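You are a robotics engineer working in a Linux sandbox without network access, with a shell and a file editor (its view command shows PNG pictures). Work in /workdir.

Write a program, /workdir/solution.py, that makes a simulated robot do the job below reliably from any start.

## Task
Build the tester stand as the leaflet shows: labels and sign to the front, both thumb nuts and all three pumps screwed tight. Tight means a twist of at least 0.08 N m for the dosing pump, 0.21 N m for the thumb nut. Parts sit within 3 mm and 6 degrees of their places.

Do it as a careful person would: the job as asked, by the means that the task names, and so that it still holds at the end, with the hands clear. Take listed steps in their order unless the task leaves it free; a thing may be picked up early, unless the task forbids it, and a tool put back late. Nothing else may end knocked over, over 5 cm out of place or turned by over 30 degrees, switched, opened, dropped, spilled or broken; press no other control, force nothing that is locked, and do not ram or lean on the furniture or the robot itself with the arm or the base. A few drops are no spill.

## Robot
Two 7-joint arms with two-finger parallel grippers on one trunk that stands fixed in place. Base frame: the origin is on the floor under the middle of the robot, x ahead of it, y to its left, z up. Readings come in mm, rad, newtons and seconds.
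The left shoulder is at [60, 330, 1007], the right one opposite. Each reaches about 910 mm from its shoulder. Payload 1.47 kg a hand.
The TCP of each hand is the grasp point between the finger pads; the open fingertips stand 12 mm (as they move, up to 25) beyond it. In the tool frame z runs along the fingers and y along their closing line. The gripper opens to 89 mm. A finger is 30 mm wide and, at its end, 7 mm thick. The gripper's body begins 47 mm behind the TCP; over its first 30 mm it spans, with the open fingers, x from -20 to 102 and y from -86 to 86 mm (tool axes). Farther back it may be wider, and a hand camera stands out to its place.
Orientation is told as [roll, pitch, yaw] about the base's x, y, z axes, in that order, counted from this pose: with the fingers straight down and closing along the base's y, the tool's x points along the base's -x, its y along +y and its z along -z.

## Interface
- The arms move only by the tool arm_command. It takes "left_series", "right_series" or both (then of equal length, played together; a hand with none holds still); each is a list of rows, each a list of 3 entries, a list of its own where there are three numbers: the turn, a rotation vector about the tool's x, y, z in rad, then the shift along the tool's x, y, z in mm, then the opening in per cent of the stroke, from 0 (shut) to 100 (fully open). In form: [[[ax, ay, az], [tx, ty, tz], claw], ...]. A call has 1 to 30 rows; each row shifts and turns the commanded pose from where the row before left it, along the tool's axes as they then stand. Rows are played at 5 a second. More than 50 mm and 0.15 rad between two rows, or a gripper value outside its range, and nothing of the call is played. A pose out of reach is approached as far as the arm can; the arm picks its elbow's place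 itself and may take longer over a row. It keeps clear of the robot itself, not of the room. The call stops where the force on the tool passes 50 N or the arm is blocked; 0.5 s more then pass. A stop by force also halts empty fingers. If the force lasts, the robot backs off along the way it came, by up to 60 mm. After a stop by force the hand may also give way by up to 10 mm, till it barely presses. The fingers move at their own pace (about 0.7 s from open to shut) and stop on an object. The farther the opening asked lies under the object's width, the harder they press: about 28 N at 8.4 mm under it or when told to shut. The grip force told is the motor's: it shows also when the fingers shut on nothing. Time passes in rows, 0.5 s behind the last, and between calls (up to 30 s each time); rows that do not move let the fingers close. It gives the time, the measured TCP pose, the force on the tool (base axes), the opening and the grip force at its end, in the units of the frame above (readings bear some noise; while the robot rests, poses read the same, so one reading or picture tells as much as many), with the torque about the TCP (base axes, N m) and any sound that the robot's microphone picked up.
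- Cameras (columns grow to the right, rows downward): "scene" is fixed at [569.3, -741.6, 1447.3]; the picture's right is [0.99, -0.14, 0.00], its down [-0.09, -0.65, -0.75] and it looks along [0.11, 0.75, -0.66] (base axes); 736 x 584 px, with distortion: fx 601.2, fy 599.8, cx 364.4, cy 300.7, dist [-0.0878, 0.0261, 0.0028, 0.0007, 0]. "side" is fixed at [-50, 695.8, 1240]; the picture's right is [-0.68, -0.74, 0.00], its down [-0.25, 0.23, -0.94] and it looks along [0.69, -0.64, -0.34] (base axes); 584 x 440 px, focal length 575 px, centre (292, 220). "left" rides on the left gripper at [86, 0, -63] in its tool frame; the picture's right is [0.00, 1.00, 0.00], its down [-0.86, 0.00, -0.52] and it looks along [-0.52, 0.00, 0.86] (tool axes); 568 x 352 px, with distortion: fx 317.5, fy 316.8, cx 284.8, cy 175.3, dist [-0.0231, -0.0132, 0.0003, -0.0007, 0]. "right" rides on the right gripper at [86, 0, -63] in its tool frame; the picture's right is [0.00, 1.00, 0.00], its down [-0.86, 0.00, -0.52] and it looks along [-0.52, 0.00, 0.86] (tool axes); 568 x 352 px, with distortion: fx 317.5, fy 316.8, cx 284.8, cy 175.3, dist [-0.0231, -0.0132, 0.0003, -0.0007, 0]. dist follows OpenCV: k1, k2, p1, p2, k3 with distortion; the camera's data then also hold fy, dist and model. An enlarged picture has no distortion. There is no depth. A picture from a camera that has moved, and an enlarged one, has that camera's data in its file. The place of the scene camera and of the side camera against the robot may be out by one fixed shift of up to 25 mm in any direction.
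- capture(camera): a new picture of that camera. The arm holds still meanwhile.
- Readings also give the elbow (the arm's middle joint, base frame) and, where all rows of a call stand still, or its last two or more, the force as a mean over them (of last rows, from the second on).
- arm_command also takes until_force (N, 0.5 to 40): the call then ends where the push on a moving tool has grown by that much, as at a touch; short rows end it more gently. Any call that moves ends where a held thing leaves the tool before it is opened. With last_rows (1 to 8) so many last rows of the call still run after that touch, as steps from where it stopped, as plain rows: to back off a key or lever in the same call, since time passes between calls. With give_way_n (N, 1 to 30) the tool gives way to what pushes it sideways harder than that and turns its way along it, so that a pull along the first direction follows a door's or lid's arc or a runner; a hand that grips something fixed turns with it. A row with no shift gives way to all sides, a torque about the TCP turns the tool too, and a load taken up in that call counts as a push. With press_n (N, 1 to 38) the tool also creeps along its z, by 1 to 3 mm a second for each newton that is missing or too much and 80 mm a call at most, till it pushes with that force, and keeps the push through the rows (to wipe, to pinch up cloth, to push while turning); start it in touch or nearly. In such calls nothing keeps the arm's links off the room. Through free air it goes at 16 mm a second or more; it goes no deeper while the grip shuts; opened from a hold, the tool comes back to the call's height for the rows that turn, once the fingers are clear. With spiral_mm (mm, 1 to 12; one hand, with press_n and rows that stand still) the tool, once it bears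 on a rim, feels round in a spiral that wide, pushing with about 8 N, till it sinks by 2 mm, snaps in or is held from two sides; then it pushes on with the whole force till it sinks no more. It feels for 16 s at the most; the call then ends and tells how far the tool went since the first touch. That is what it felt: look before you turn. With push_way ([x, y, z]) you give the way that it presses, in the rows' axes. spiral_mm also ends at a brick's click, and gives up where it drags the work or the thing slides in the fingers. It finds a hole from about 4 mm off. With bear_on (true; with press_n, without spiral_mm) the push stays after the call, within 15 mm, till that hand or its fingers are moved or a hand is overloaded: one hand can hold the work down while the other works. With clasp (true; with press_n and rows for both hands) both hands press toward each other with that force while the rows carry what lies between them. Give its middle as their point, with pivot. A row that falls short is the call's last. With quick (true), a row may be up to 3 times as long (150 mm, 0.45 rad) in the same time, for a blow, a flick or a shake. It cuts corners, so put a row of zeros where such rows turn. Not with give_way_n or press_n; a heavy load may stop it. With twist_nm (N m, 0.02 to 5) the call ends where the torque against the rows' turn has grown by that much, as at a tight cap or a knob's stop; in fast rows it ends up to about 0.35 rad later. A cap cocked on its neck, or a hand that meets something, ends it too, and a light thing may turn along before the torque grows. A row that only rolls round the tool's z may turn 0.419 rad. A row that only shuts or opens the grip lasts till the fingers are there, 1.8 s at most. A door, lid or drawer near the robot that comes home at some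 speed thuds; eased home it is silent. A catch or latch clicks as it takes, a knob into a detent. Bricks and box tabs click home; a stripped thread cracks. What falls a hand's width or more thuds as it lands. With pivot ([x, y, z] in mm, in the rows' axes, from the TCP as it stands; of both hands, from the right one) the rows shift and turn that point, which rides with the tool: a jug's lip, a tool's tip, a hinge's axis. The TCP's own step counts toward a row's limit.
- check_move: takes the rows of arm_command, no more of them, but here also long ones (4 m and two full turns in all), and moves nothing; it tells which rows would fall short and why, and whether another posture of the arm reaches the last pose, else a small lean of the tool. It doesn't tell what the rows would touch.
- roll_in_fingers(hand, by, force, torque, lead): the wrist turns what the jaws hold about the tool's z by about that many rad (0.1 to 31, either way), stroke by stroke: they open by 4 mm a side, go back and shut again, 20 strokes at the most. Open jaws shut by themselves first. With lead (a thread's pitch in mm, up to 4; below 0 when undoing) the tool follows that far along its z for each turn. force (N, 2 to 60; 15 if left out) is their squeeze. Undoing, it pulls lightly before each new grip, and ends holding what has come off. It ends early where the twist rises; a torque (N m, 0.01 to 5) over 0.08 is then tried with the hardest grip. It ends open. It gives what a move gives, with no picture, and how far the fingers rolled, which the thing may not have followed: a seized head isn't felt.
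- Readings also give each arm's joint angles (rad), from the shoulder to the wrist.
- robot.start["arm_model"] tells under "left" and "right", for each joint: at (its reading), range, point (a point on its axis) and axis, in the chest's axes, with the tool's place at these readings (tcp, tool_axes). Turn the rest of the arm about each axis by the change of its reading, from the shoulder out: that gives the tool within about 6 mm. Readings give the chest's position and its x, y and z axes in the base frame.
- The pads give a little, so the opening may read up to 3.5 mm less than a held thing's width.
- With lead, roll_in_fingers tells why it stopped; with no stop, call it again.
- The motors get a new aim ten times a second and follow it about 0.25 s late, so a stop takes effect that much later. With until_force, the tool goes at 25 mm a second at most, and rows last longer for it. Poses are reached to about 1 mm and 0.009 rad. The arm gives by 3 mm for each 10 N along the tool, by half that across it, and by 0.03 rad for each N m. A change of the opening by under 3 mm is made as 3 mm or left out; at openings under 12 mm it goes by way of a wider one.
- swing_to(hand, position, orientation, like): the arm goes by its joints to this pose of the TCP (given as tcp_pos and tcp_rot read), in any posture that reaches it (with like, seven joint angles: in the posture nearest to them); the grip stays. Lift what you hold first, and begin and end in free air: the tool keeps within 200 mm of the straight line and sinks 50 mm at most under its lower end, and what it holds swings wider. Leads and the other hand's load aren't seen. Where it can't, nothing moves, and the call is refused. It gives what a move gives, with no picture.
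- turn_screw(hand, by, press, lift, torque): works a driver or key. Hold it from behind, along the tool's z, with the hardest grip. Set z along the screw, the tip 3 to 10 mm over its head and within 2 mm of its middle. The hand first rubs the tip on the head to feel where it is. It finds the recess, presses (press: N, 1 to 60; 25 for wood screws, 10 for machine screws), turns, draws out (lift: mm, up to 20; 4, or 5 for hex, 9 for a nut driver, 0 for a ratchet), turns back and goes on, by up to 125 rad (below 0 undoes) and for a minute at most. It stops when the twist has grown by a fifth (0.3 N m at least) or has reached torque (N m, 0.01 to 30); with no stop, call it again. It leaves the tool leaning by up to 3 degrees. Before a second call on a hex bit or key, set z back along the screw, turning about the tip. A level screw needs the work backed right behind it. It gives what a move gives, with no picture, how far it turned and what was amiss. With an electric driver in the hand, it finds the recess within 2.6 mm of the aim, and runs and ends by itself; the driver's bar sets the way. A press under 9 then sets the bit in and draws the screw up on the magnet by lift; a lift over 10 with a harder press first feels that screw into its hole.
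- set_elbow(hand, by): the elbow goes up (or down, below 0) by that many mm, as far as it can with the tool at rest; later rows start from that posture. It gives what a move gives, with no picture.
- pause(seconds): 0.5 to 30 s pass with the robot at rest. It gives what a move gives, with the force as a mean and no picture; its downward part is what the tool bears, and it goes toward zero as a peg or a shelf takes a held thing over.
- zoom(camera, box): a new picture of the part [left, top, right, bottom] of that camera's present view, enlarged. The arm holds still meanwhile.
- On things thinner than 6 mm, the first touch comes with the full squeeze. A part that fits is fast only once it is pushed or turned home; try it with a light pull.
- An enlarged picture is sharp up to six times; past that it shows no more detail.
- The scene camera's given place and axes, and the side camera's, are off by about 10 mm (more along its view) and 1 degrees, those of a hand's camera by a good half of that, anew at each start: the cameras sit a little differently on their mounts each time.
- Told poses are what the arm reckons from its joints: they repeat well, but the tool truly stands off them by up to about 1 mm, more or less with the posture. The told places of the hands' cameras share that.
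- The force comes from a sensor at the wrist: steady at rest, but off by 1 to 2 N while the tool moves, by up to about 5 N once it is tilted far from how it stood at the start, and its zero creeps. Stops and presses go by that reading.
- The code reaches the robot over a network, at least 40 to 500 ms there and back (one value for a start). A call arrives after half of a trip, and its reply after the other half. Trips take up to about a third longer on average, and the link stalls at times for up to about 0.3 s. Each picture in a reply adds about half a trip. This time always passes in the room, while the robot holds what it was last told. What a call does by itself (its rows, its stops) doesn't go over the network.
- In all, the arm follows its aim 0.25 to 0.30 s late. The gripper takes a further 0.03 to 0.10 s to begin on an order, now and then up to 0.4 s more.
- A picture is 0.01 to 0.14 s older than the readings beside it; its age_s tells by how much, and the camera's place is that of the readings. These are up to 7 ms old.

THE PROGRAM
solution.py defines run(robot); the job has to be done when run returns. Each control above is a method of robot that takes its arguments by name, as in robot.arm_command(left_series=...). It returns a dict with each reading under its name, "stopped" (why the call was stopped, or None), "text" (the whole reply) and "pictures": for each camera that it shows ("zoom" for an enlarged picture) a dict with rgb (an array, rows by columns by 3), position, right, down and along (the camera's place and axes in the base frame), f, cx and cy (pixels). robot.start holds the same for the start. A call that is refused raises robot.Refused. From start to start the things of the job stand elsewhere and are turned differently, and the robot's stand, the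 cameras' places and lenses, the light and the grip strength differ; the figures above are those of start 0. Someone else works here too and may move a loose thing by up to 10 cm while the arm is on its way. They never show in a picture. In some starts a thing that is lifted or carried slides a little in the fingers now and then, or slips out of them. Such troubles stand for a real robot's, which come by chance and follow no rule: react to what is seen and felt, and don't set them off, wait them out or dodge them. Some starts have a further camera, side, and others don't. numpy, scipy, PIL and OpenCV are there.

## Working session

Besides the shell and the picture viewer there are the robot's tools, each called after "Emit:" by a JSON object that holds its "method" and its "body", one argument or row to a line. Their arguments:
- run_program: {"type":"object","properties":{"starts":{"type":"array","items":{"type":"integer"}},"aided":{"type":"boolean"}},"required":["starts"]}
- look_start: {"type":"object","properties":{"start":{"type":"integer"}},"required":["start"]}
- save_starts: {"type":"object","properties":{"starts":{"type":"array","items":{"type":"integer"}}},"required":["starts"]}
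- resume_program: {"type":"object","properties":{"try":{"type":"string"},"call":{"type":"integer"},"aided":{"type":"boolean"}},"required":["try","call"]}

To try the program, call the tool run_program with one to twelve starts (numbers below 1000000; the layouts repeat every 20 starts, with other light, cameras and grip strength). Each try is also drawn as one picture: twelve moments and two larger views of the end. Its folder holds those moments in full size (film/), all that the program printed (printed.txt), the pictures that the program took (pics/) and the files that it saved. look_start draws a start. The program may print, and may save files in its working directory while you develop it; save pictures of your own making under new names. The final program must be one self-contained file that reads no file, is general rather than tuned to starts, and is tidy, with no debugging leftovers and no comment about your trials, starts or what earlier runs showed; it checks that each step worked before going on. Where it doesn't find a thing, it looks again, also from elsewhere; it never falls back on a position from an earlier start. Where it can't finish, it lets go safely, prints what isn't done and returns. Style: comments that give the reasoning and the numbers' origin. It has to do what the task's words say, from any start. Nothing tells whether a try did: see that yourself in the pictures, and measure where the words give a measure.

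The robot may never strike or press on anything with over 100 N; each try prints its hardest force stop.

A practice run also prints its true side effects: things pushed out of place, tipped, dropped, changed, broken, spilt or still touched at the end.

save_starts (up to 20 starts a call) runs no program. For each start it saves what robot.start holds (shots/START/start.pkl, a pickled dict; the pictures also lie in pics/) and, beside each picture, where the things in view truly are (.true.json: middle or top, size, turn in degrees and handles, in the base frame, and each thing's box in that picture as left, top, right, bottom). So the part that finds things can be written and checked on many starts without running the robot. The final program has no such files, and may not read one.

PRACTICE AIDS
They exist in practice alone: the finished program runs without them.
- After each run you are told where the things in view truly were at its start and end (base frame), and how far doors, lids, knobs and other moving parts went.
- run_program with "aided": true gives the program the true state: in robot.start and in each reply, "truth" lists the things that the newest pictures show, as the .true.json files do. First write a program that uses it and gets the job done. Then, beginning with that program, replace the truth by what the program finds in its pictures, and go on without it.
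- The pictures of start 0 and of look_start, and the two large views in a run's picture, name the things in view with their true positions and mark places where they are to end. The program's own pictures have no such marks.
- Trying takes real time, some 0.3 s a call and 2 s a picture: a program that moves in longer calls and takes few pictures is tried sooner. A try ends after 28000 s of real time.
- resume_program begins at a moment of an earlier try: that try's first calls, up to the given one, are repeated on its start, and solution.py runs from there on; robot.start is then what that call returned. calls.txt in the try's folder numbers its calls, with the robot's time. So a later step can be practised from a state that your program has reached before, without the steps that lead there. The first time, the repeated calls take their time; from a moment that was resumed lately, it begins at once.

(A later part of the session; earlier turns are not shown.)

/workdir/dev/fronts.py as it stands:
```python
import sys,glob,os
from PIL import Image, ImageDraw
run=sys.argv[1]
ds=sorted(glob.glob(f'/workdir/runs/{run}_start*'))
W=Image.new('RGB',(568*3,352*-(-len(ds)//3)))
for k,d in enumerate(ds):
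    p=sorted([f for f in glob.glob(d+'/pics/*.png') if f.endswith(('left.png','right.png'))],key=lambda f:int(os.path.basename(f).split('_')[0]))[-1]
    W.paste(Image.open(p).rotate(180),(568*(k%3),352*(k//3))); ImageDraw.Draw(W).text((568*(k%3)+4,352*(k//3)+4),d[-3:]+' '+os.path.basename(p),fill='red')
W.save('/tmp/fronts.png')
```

View /tmp/fronts.png

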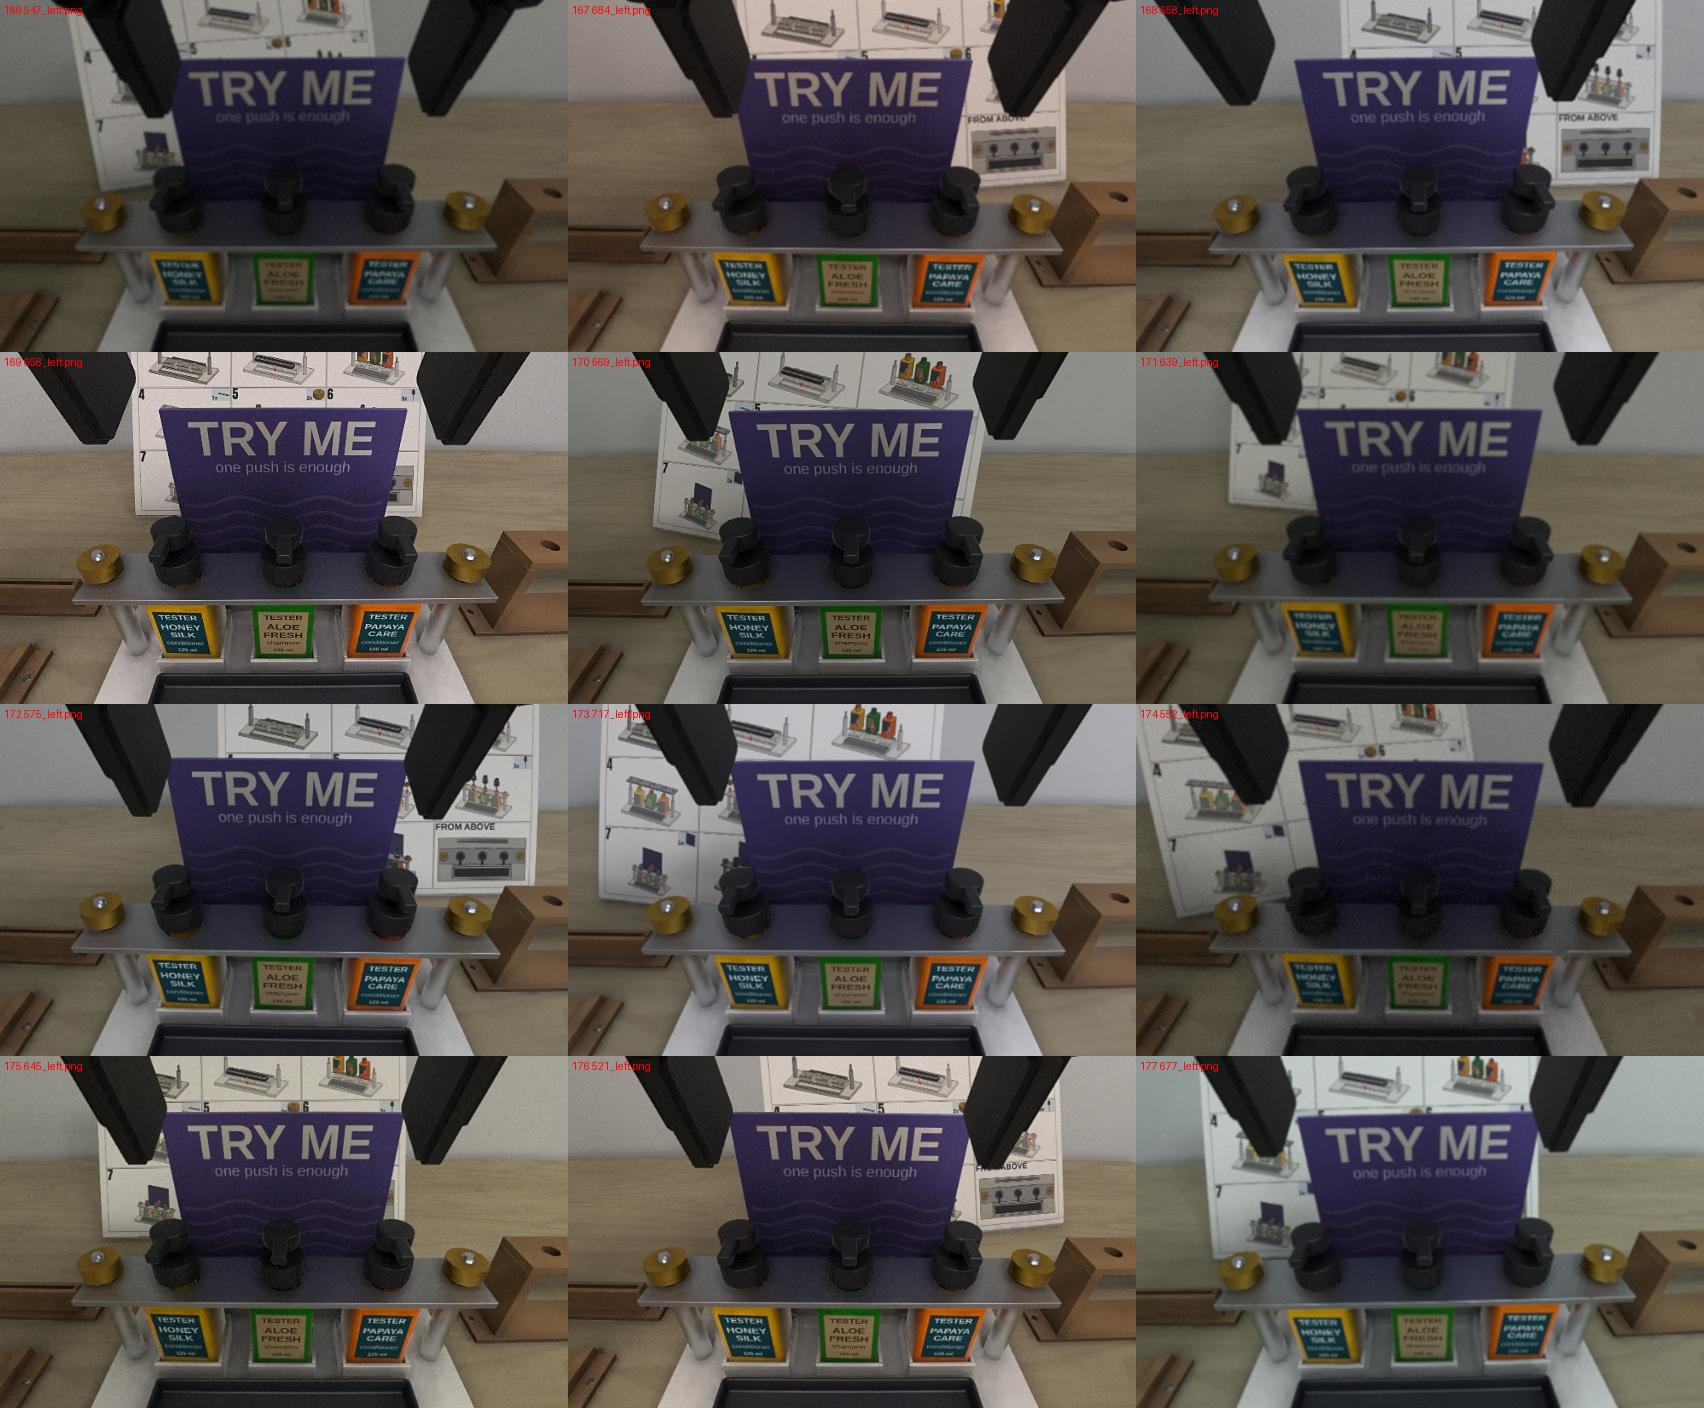

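Emit:
{"method": "run_program", "body": {
  "starts": [178,179,180,181,182,183,184,185]
}}

```text
start 178: the program ran to its end; ended at 1172 s after 527 calls; force stops 0; side effects: none; picture: runs/087_start178/film.png
truly, at the start (base frame, mm): tester bottle middle [576.0, 302.0, 792.0], turned -68.0 degrees; tester bottle middle [596.0, 429.0, 792.0], turned -122.0 degrees; tester bottle middle [544.0, 205.0, 792.0], turned -102.0 degrees; locking plate middle [685.0, 330.0, 758.0], turned -90.0 degrees; drip tray middle [676.0, -307.0, 749.0], turned -82.0 degrees; tester sign middle [770.0, 290.0, 841.0], turned -90.0 degrees; dosing pump middle [748.0, -230.0, 812.0], turned -90.0 degrees; dosing pump middle [748.0, -300.0, 812.0], turned -90.0 degrees; dosing pump middle [748.0, -370.0, 812.0], turned -90.0 degrees; thumb nut middle [580.0, -207.0, 748.0], turned -108.0 degrees; thumb nut middle [555.0, -351.0, 748.0], turned -68.0 degrees
truly, at the end (base frame, mm): tester bottle middle [710.0, 72.0, 806.0], turned -92.0 degrees; tester bottle middle [710.0, 0.0, 806.0], turned -91.0 degrees; tester bottle middle [710.0, -72.0, 806.0], turned -92.0 degrees; locking plate middle [711.0, 0.0, 839.0], turned -90.0 degrees; drip tray middle [659.0, 0.0, 763.0], turned -90.0 degrees; tester sign middle [759.0, 0.0, 849.0], turned -90.0 degrees; dosing pump middle [703.0, 72.0, 827.0], turned -90.0 degrees; dosing pump middle [703.0, 0.0, 827.0], turned -92.0 degrees; dosing pump middle [703.0, -72.0, 827.0], turned -92.0 degrees; thumb nut middle [710.0, 126.0, 850.0], turned -124.0 degrees; thumb nut middle [710.0, -126.0, 850.0], turned 71.0 degrees
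trouble: the fingers shut to 14.4 mm on the thumb nut
The stand is built.

start 179: the program ran to its end; ended at 1980 s after 860 calls; force stops 0; side effects: none; picture: runs/087_start179/film.png
truly, at the start (base frame, mm): tester bottle middle [609.0, 311.0, 792.0], turned -79.0 degrees; tester bottle middle [599.0, 441.0, 792.0], turned -114.0 degrees; tester bottle middle [590.0, 154.0, 792.0], turned -82.0 degrees; locking plate middle [685.0, 330.0, 758.0], turned -90.0 degrees; drip tray middle [662.0, -338.0, 749.0], turned -93.0 degrees; tester sign middle [770.0, 290.0, 841.0], turned -90.0 degrees; dosing pump middle [748.0, -230.0, 812.0], turned -90.0 degrees; dosing pump middle [748.0, -300.0, 812.0], turned -90.0 degrees; dosing pump middle [748.0, -370.0, 812.0], turned -90.0 degrees; thumb nut middle [558.0, -125.0, 748.0], turned -60.0 degrees; thumb nut middle [575.0, -294.0, 748.0], turned -75.0 degrees; tester stand base middle [700.0, 0.0, 801.0], turned -90.0 degrees
truly, at the end (base frame, mm): tester bottle middle [710.0, 73.0, 806.0], turned -92.0 degrees; tester bottle middle [710.0, 1.0, 806.0], turned -91.0 degrees; tester bottle middle [710.0, -71.0, 806.0], turned -92.0 degrees; locking plate middle [711.0, 0.0, 839.0], turned -90.0 degrees; drip tray middle [660.0, 0.0, 763.0], turned 90.0 degrees; tester sign middle [757.0, 1.0, 849.0], turned -90.0 degrees; dosing pump middle [703.0, 73.0, 827.0], turned -92.0 degrees; dosing pump middle [703.0, 1.0, 827.0], turned -89.0 degrees; dosing pump middle [703.0, -71.0, 827.0], turned -92.0 degrees; thumb nut middle [710.0, 127.0, 850.0], turned 11.0 degrees; thumb nut middle [710.0, -125.0, 850.0], turned -100.0 degrees
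trouble: the right hand stopped: stopped in row 6 (right hand): the held thing left the tool; the commanded pose is now the measured one
trouble: the right hand stopped: stopped in row 5 (right hand): the held thing left the tool; the commanded pose is now the measured one
trouble: the right hand stopped: stopped in row 5 (right hand): the held thing left the tool; the commanded pose is now the measured one
trouble: the right hand stopped: stopped in row 2 (right hand): the held thing left the tool; the commanded pose is now the measured one
trouble: the drip tray stopped 3.3 mm above its seat
trouble: the left hand stopped: stopped in row 17 (left hand): the held thing left the tool; the commanded pose is now the measured one
trouble: the left hand stopped: stopped in row 7 (left hand): the held thing left the tool; the commanded pose is now the measured one
trouble: the left hand stopped: stopped in row 7 (left hand): the held thing left the tool; the commanded pose is now the measured one
trouble: the right hand stopped: stopped in row 29 (right hand): the held thing left the tool; the commanded pose is now the measured one
trouble: the sign has slid in the fingers
The stand is built.

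start 180: the program ran to its end; ended at 1135 s after 513 calls; force stops 0; side effects: none; picture: runs/087_start180/film.png
truly, at the start (base frame, mm): tester bottle middle [586.0, 307.0, 792.0], turned -70.0 degrees; tester bottle middle [567.0, 406.0, 792.0], turned -103.0 degrees; tester bottle middle [568.0, 216.0, 792.0], turned -81.0 degrees; locking plate middle [685.0, 330.0, 758.0], turned -90.0 degrees; drip tray middle [638.0, -281.0, 749.0], turned -87.0 degrees; tester sign middle [770.0, 290.0, 841.0], turned -90.0 degrees; dosing pump middle [748.0, -230.0, 812.0], turned -90.0 degrees; dosing pump middle [748.0, -300.0, 812.0], turned -90.0 degrees; dosing pump middle [748.0, -370.0, 812.0], turned -90.0 degrees; thumb nut middle [558.0, -235.0, 748.0], turned -74.0 degrees; thumb nut middle [586.0, -297.0, 748.0], turned -90.0 degrees
truly, at the end (base frame, mm): tester bottle middle [710.0, 72.0, 806.0], turned -91.0 degrees; tester bottle middle [710.0, 0.0, 806.0], turned -91.0 degrees; tester bottle middle [710.0, -72.0, 806.0], turned -92.0 degrees; locking plate middle [710.0, 0.0, 839.0], turned -90.0 degrees; drip tray middle [658.0, 1.0, 763.0], turned -90.0 degrees; tester sign middle [757.0, 0.0, 849.0], turned -90.0 degrees; dosing pump middle [703.0, 72.0, 827.0], turned -90.0 degrees; dosing pump middle [703.0, 0.0, 827.0], turned -91.0 degrees; dosing pump middle [703.0, -72.0, 827.0], turned -92.0 degrees; thumb nut middle [710.0, 126.0, 850.0], turned -79.0 degrees; thumb nut middle [710.0, -126.0, 850.0], turned -117.0 degrees
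The stand is built.

start 181: the program ran to its end; ended at 1276 s after 578 calls; force stops 0; side effects: none; picture: runs/087_start181/film.png
truly, at the start (base frame, mm): tester bottle middle [608.0, 303.0, 792.0], turned -88.0 degrees; tester bottle middle [572.0, 406.0, 792.0], turned -137.0 degrees; tester bottle middle [577.0, 151.0, 792.0], turned -111.0 degrees; locking plate middle [685.0, 330.0, 758.0], turned -90.0 degrees; drip tray middle [664.0, -268.0, 749.0], turned -91.0 degrees; tester sign middle [770.0, 290.0, 841.0], turned -90.0 degrees; dosing pump middle [748.0, -230.0, 812.0], turned -90.0 degrees; dosing pump middle [748.0, -300.0, 812.0], turned -90.0 degrees; dosing pump middle [748.0, -370.0, 812.0], turned -90.0 degrees; thumb nut middle [583.0, -94.0, 748.0], turned -74.0 degrees; thumb nut middle [550.0, -201.0, 748.0], turned -91.0 degrees; tester stand base middle [700.0, 0.0, 801.0], turned -90.0 degrees
truly, at the end (base frame, mm): tester bottle middle [710.0, 72.0, 806.0], turned -92.0 degrees; tester bottle middle [710.0, 0.0, 806.0], turned -91.0 degrees; tester bottle middle [710.0, -72.0, 806.0], turned -91.0 degrees; locking plate middle [710.0, 0.0, 839.0], turned -90.0 degrees; drip tray middle [658.0, 1.0, 763.0], turned -90.0 degrees; tester sign middle [756.0, 0.0, 849.0], turned -90.0 degrees; dosing pump middle [703.0, 72.0, 827.0], turned -92.0 degrees; dosing pump middle [703.0, 0.0, 827.0], turned -89.0 degrees; dosing pump middle [703.0, -72.0, 827.0], turned -92.0 degrees; thumb nut middle [710.0, 126.0, 850.0], turned -110.0 degrees; thumb nut middle [710.0, -126.0, 850.0], turned -120.0 degrees
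The stand is built.

start 182: the program ran to its end; ended at 1098 s after 496 calls; force stops 0; side effects: none; picture: runs/087_start182/film.png
truly, at the start (base frame, mm): tester bottle middle [580.0, 296.0, 792.0], turned -68.0 degrees; tester bottle middle [542.0, 411.0, 792.0], turned -118.0 degrees; tester bottle middle [553.0, 110.0, 792.0], turned -99.0 degrees; locking plate middle [685.0, 330.0, 758.0], turned -90.0 degrees; drip tray middle [615.0, -262.0, 749.0], turned -104.0 degrees; tester sign middle [770.0, 290.0, 841.0], turned -90.0 degrees; dosing pump middle [748.0, -230.0, 812.0], turned -90.0 degrees; dosing pump middle [748.0, -300.0, 812.0], turned -90.0 degrees; dosing pump middle [748.0, -370.0, 812.0], turned -90.0 degrees; thumb nut middle [542.0, -121.0, 748.0], turned -97.0 degrees; thumb nut middle [535.0, -291.0, 748.0], turned -105.0 degrees; tester stand base middle [700.0, 0.0, 801.0], turned -90.0 degrees
truly, at the end (base frame, mm): tester bottle middle [710.0, 71.0, 806.0], turned -92.0 degrees; tester bottle middle [709.0, -1.0, 806.0], turned -92.0 degrees; tester bottle middle [709.0, -73.0, 806.0], turned -92.0 degrees; locking plate middle [710.0, -1.0, 839.0], turned -90.0 degrees; drip tray middle [659.0, 0.0, 763.0], turned -90.0 degrees; tester sign middle [756.0, 0.0, 849.0], turned -90.0 degrees; dosing pump middle [703.0, 72.0, 827.0], turned -91.0 degrees; dosing pump middle [702.0, -1.0, 827.0], turned -90.0 degrees; dosing pump middle [702.0, -72.0, 827.0], turned -92.0 degrees; thumb nut middle [710.0, 125.0, 850.0], turned -128.0 degrees; thumb nut middle [709.0, -127.0, 850.0], turned -125.0 degrees
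The stand is built.

start 183: the program ran to its end; ended at 1146 s after 504 calls; force stops 0; side effects: none; picture: runs/087_start183/film.png
truly, at the start (base frame, mm): tester bottle middle [586.0, 312.0, 792.0], turned -93.0 degrees; tester bottle middle [540.0, 411.0, 792.0], turned -113.0 degrees; tester bottle middle [560.0, 209.0, 792.0], turned -81.0 degrees; locking plate middle [685.0, 330.0, 758.0], turned -90.0 degrees; drip tray middle [611.0, -263.0, 749.0], turned -87.0 degrees; tester sign middle [770.0, 290.0, 841.0], turned -90.0 degrees; dosing pump middle [748.0, -230.0, 812.0], turned -90.0 degrees; dosing pump middle [748.0, -300.0, 812.0], turned -90.0 degrees; dosing pump middle [748.0, -370.0, 812.0], turned -90.0 degrees; thumb nut middle [548.0, -218.0, 748.0], turned -116.0 degrees; thumb nut middle [543.0, -270.0, 748.0], turned -105.0 degrees; tester stand base middle [700.0, 0.0, 801.0], turned -90.0 degrees
truly, at the end (base frame, mm): tester bottle middle [710.0, 72.0, 806.0], turned -91.0 degrees; tester bottle middle [710.0, 0.0, 806.0], turned -91.0 degrees; tester bottle middle [710.0, -72.0, 806.0], turned -92.0 degrees; locking plate middle [710.0, 0.0, 839.0], turned -90.0 degrees; drip tray middle [659.0, 1.0, 763.0], turned -90.0 degrees; tester sign middle [758.0, 0.0, 849.0], turned -90.0 degrees; dosing pump middle [704.0, 72.0, 827.0], turned -93.0 degrees; dosing pump middle [703.0, 0.0, 827.0], turned -92.0 degrees; dosing pump middle [703.0, -72.0, 827.0], turned -92.0 degrees; thumb nut middle [710.0, 126.0, 850.0], turned -143.0 degrees; thumb nut middle [710.0, -126.0, 850.0], turned -134.0 degrees
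The stand is built.

start 184: the program ran to its end; ended at 1443 s after 594 calls; force stops 0; side effects: none; picture: runs/087_start184/film.png
truly, at the start (base frame, mm): tester bottle middle [574.0, 296.0, 792.0], turned -74.0 degrees; tester bottle middle [609.0, 414.0, 792.0], turned -105.0 degrees; tester bottle middle [559.0, 200.0, 792.0], turned -104.0 degrees; locking plate middle [685.0, 330.0, 758.0], turned -90.0 degrees; drip tray middle [651.0, -296.0, 749.0], turned -89.0 degrees; tester sign middle [770.0, 290.0, 841.0], turned -90.0 degrees; dosing pump middle [748.0, -230.0, 812.0], turned -90.0 degrees; dosing pump middle [748.0, -300.0, 812.0], turned -90.0 degrees; dosing pump middle [748.0, -370.0, 812.0], turned -90.0 degrees; thumb nut middle [549.0, -212.0, 748.0], turned -61.0 degrees; thumb nut middle [577.0, -282.0, 748.0], turned -76.0 degrees
truly, at the end (base frame, mm): tester bottle middle [710.0, 72.0, 806.0], turned -92.0 degrees; tester bottle middle [710.0, 0.0, 806.0], turned -91.0 degrees; tester bottle middle [710.0, -72.0, 806.0], turned -92.0 degrees; locking plate middle [710.0, -1.0, 839.0], turned -90.0 degrees; drip tray middle [660.0, 0.0, 763.0], turned -90.0 degrees; tester sign middle [757.0, -1.0, 849.0], turned -90.0 degrees; dosing pump middle [703.0, 72.0, 827.0], turned -91.0 degrees; dosing pump middle [703.0, 0.0, 827.0], turned -90.0 degrees; dosing pump middle [703.0, -72.0, 827.0], turned -93.0 degrees; thumb nut middle [710.0, 126.0, 850.0], turned -93.0 degrees; thumb nut middle [710.0, -126.0, 850.0], turned -109.0 degrees
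The stand is built.

start 185: the program ran to its end; ended at 1108 s after 509 calls; force stops 0; side effects: none; picture: runs/087_start185/film.png
truly, at the start (base frame, mm): tester bottle middle [570.0, 307.0, 792.0], turned -83.0 degrees; tester bottle middle [571.0, 402.0, 792.0], turned -112.0 degrees; tester bottle middle [555.0, 98.0, 792.0], turned -59.0 degrees; locking plate middle [685.0, 330.0, 758.0], turned -90.0 degrees; drip tray middle [676.0, -271.0, 749.0], turned -96.0 degrees; tester sign middle [770.0, 290.0, 841.0], turned -90.0 degrees; dosing pump middle [748.0, -230.0, 812.0], turned -90.0 degrees; dosing pump middle [748.0, -300.0, 812.0], turned -90.0 degrees; dosing pump middle [748.0, -370.0, 812.0], turned -90.0 degrees; thumb nut middle [541.0, -252.0, 748.0], turned -67.0 degrees; thumb nut middle [594.0, -183.0, 748.0], turned -85.0 degrees
truly, at the end (base frame, mm): tester bottle middle [710.0, 72.0, 806.0], turned -92.0 degrees; tester bottle middle [710.0, 0.0, 806.0], turned -92.0 degrees; tester bottle middle [710.0, -72.0, 806.0], turned -92.0 degrees; locking plate middle [711.0, -2.0, 839.0], turned -90.0 degrees; drip tray middle [659.0, -1.0, 763.0], turned -90.0 degrees; tester sign middle [757.0, -1.0, 849.0], turned -90.0 degrees; dosing pump middle [703.0, 72.0, 827.0], turned -92.0 degrees; dosing pump middle [703.0, 0.0, 827.0], turned -92.0 degrees; dosing pump middle [703.0, -72.0, 827.0], turned -92.0 degrees; thumb nut middle [710.0, -126.0, 850.0], turned -80.0 degrees; thumb nut middle [710.0, 126.0, 850.0], turned -110.0 degrees
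The stand is built.
```

```bash
cd /workdir; python3 dev/fronts.py 087; cmp solution.py runs/087_start185/solution.py && cmp solution.py runs/086_start166/solution.py && echo "final file = validated file"; grep -c "left the tool" runs/08[67]_*/printed.txt | grep -v ":0"; cat runs/08[67]_*/printed.txt | grep trouble | sed 's/stopped in row.*left the tool.*/DROP/; s/the \(left\|right\) hand stopped: //' | sort | uniq -c; grep -n "swing" runs/086_start170/calls.txt
```

```text
final file = validated file
runs/086_start167/printed.txt:1
runs/086_start168/printed.txt:3
runs/086_start173/printed.txt:2
runs/086_start175/printed.txt:1
runs/087_start179/printed.txt:8
     15 trouble: DROP
      1 trouble: the drip tray stopped 3.3 mm above its seat
      1 trouble: the fingers met something above the dosing pump
      1 trouble: the fingers shut to 14.4 mm on the thumb nut
      1 trouble: the fingers shut to 14.8 mm on the thumb nut
      1 trouble: the fingers shut to 52.8 mm on the locking plate
      1 trouble: the left arm can't swing there: it found no way there; nothing moved
      1 trouble: the orange bottle has slid in the fingers
      1 trouble: the sign has slid in the fingers
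      2 trouble: the thumb nut is not where it was
1:1 1.9 s swing_to
4:4 4.7 s swing_to
122:122 271.4 s swing_to
204:204 452.3 s swing_to
```

View /tmp/fronts.png

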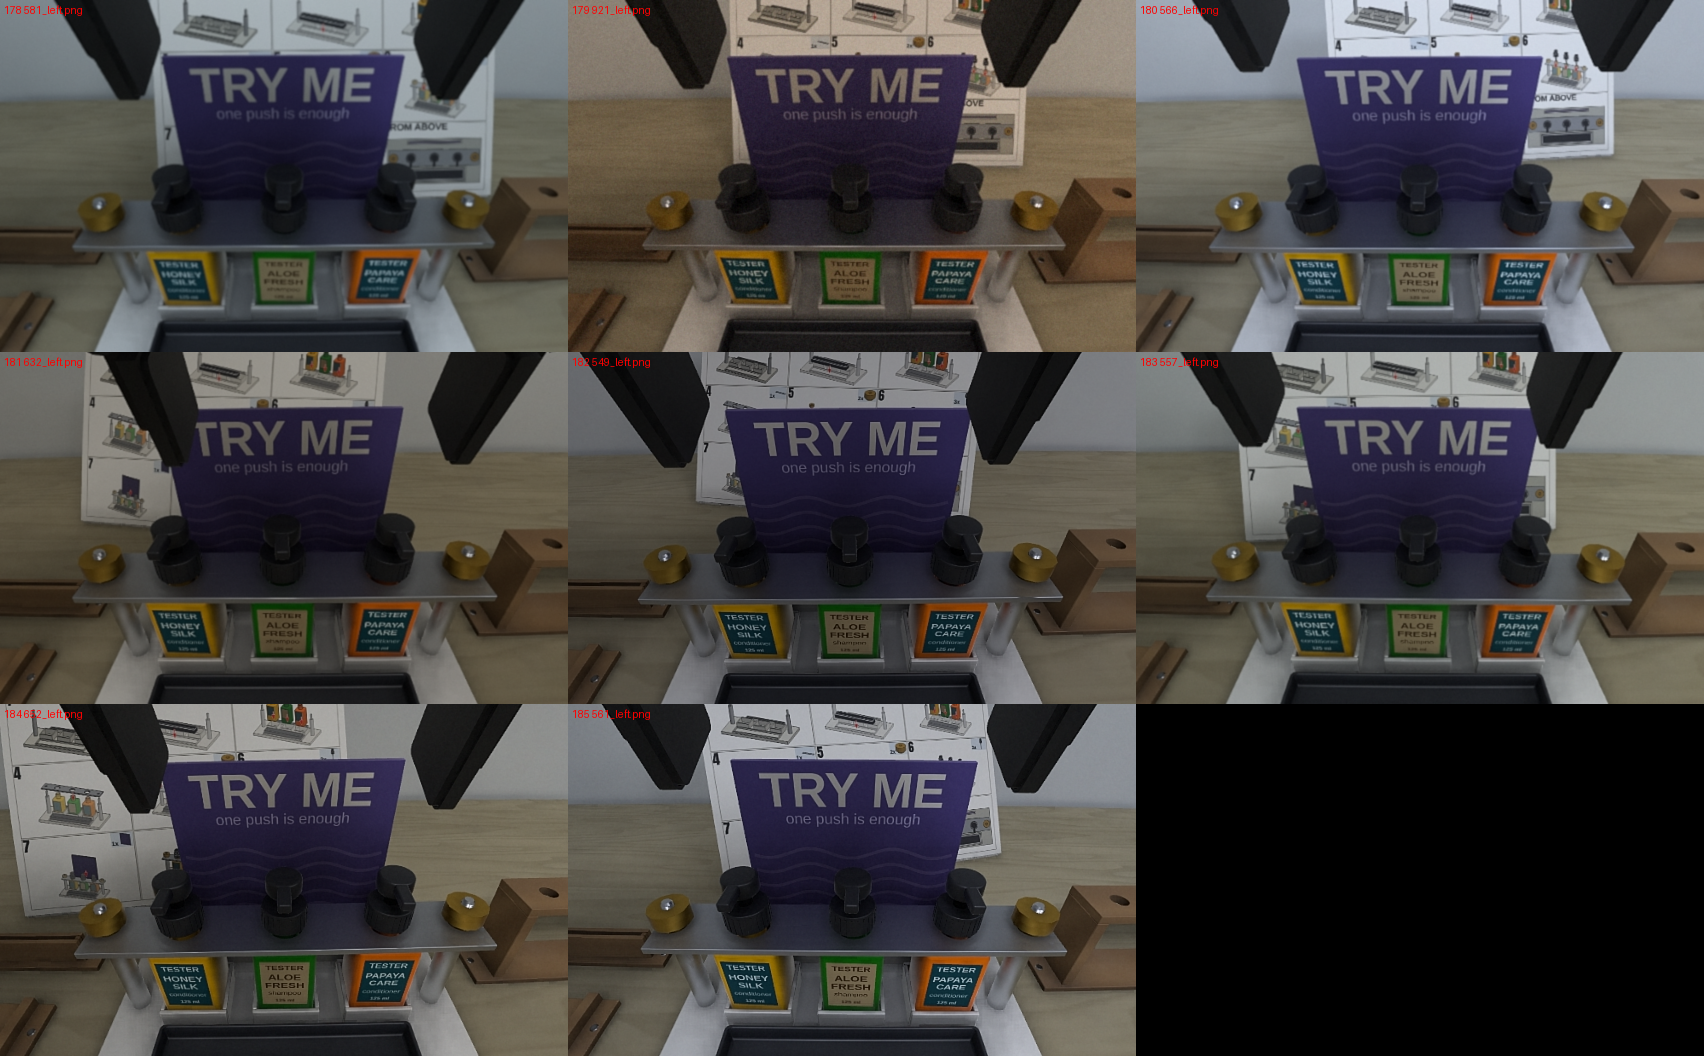

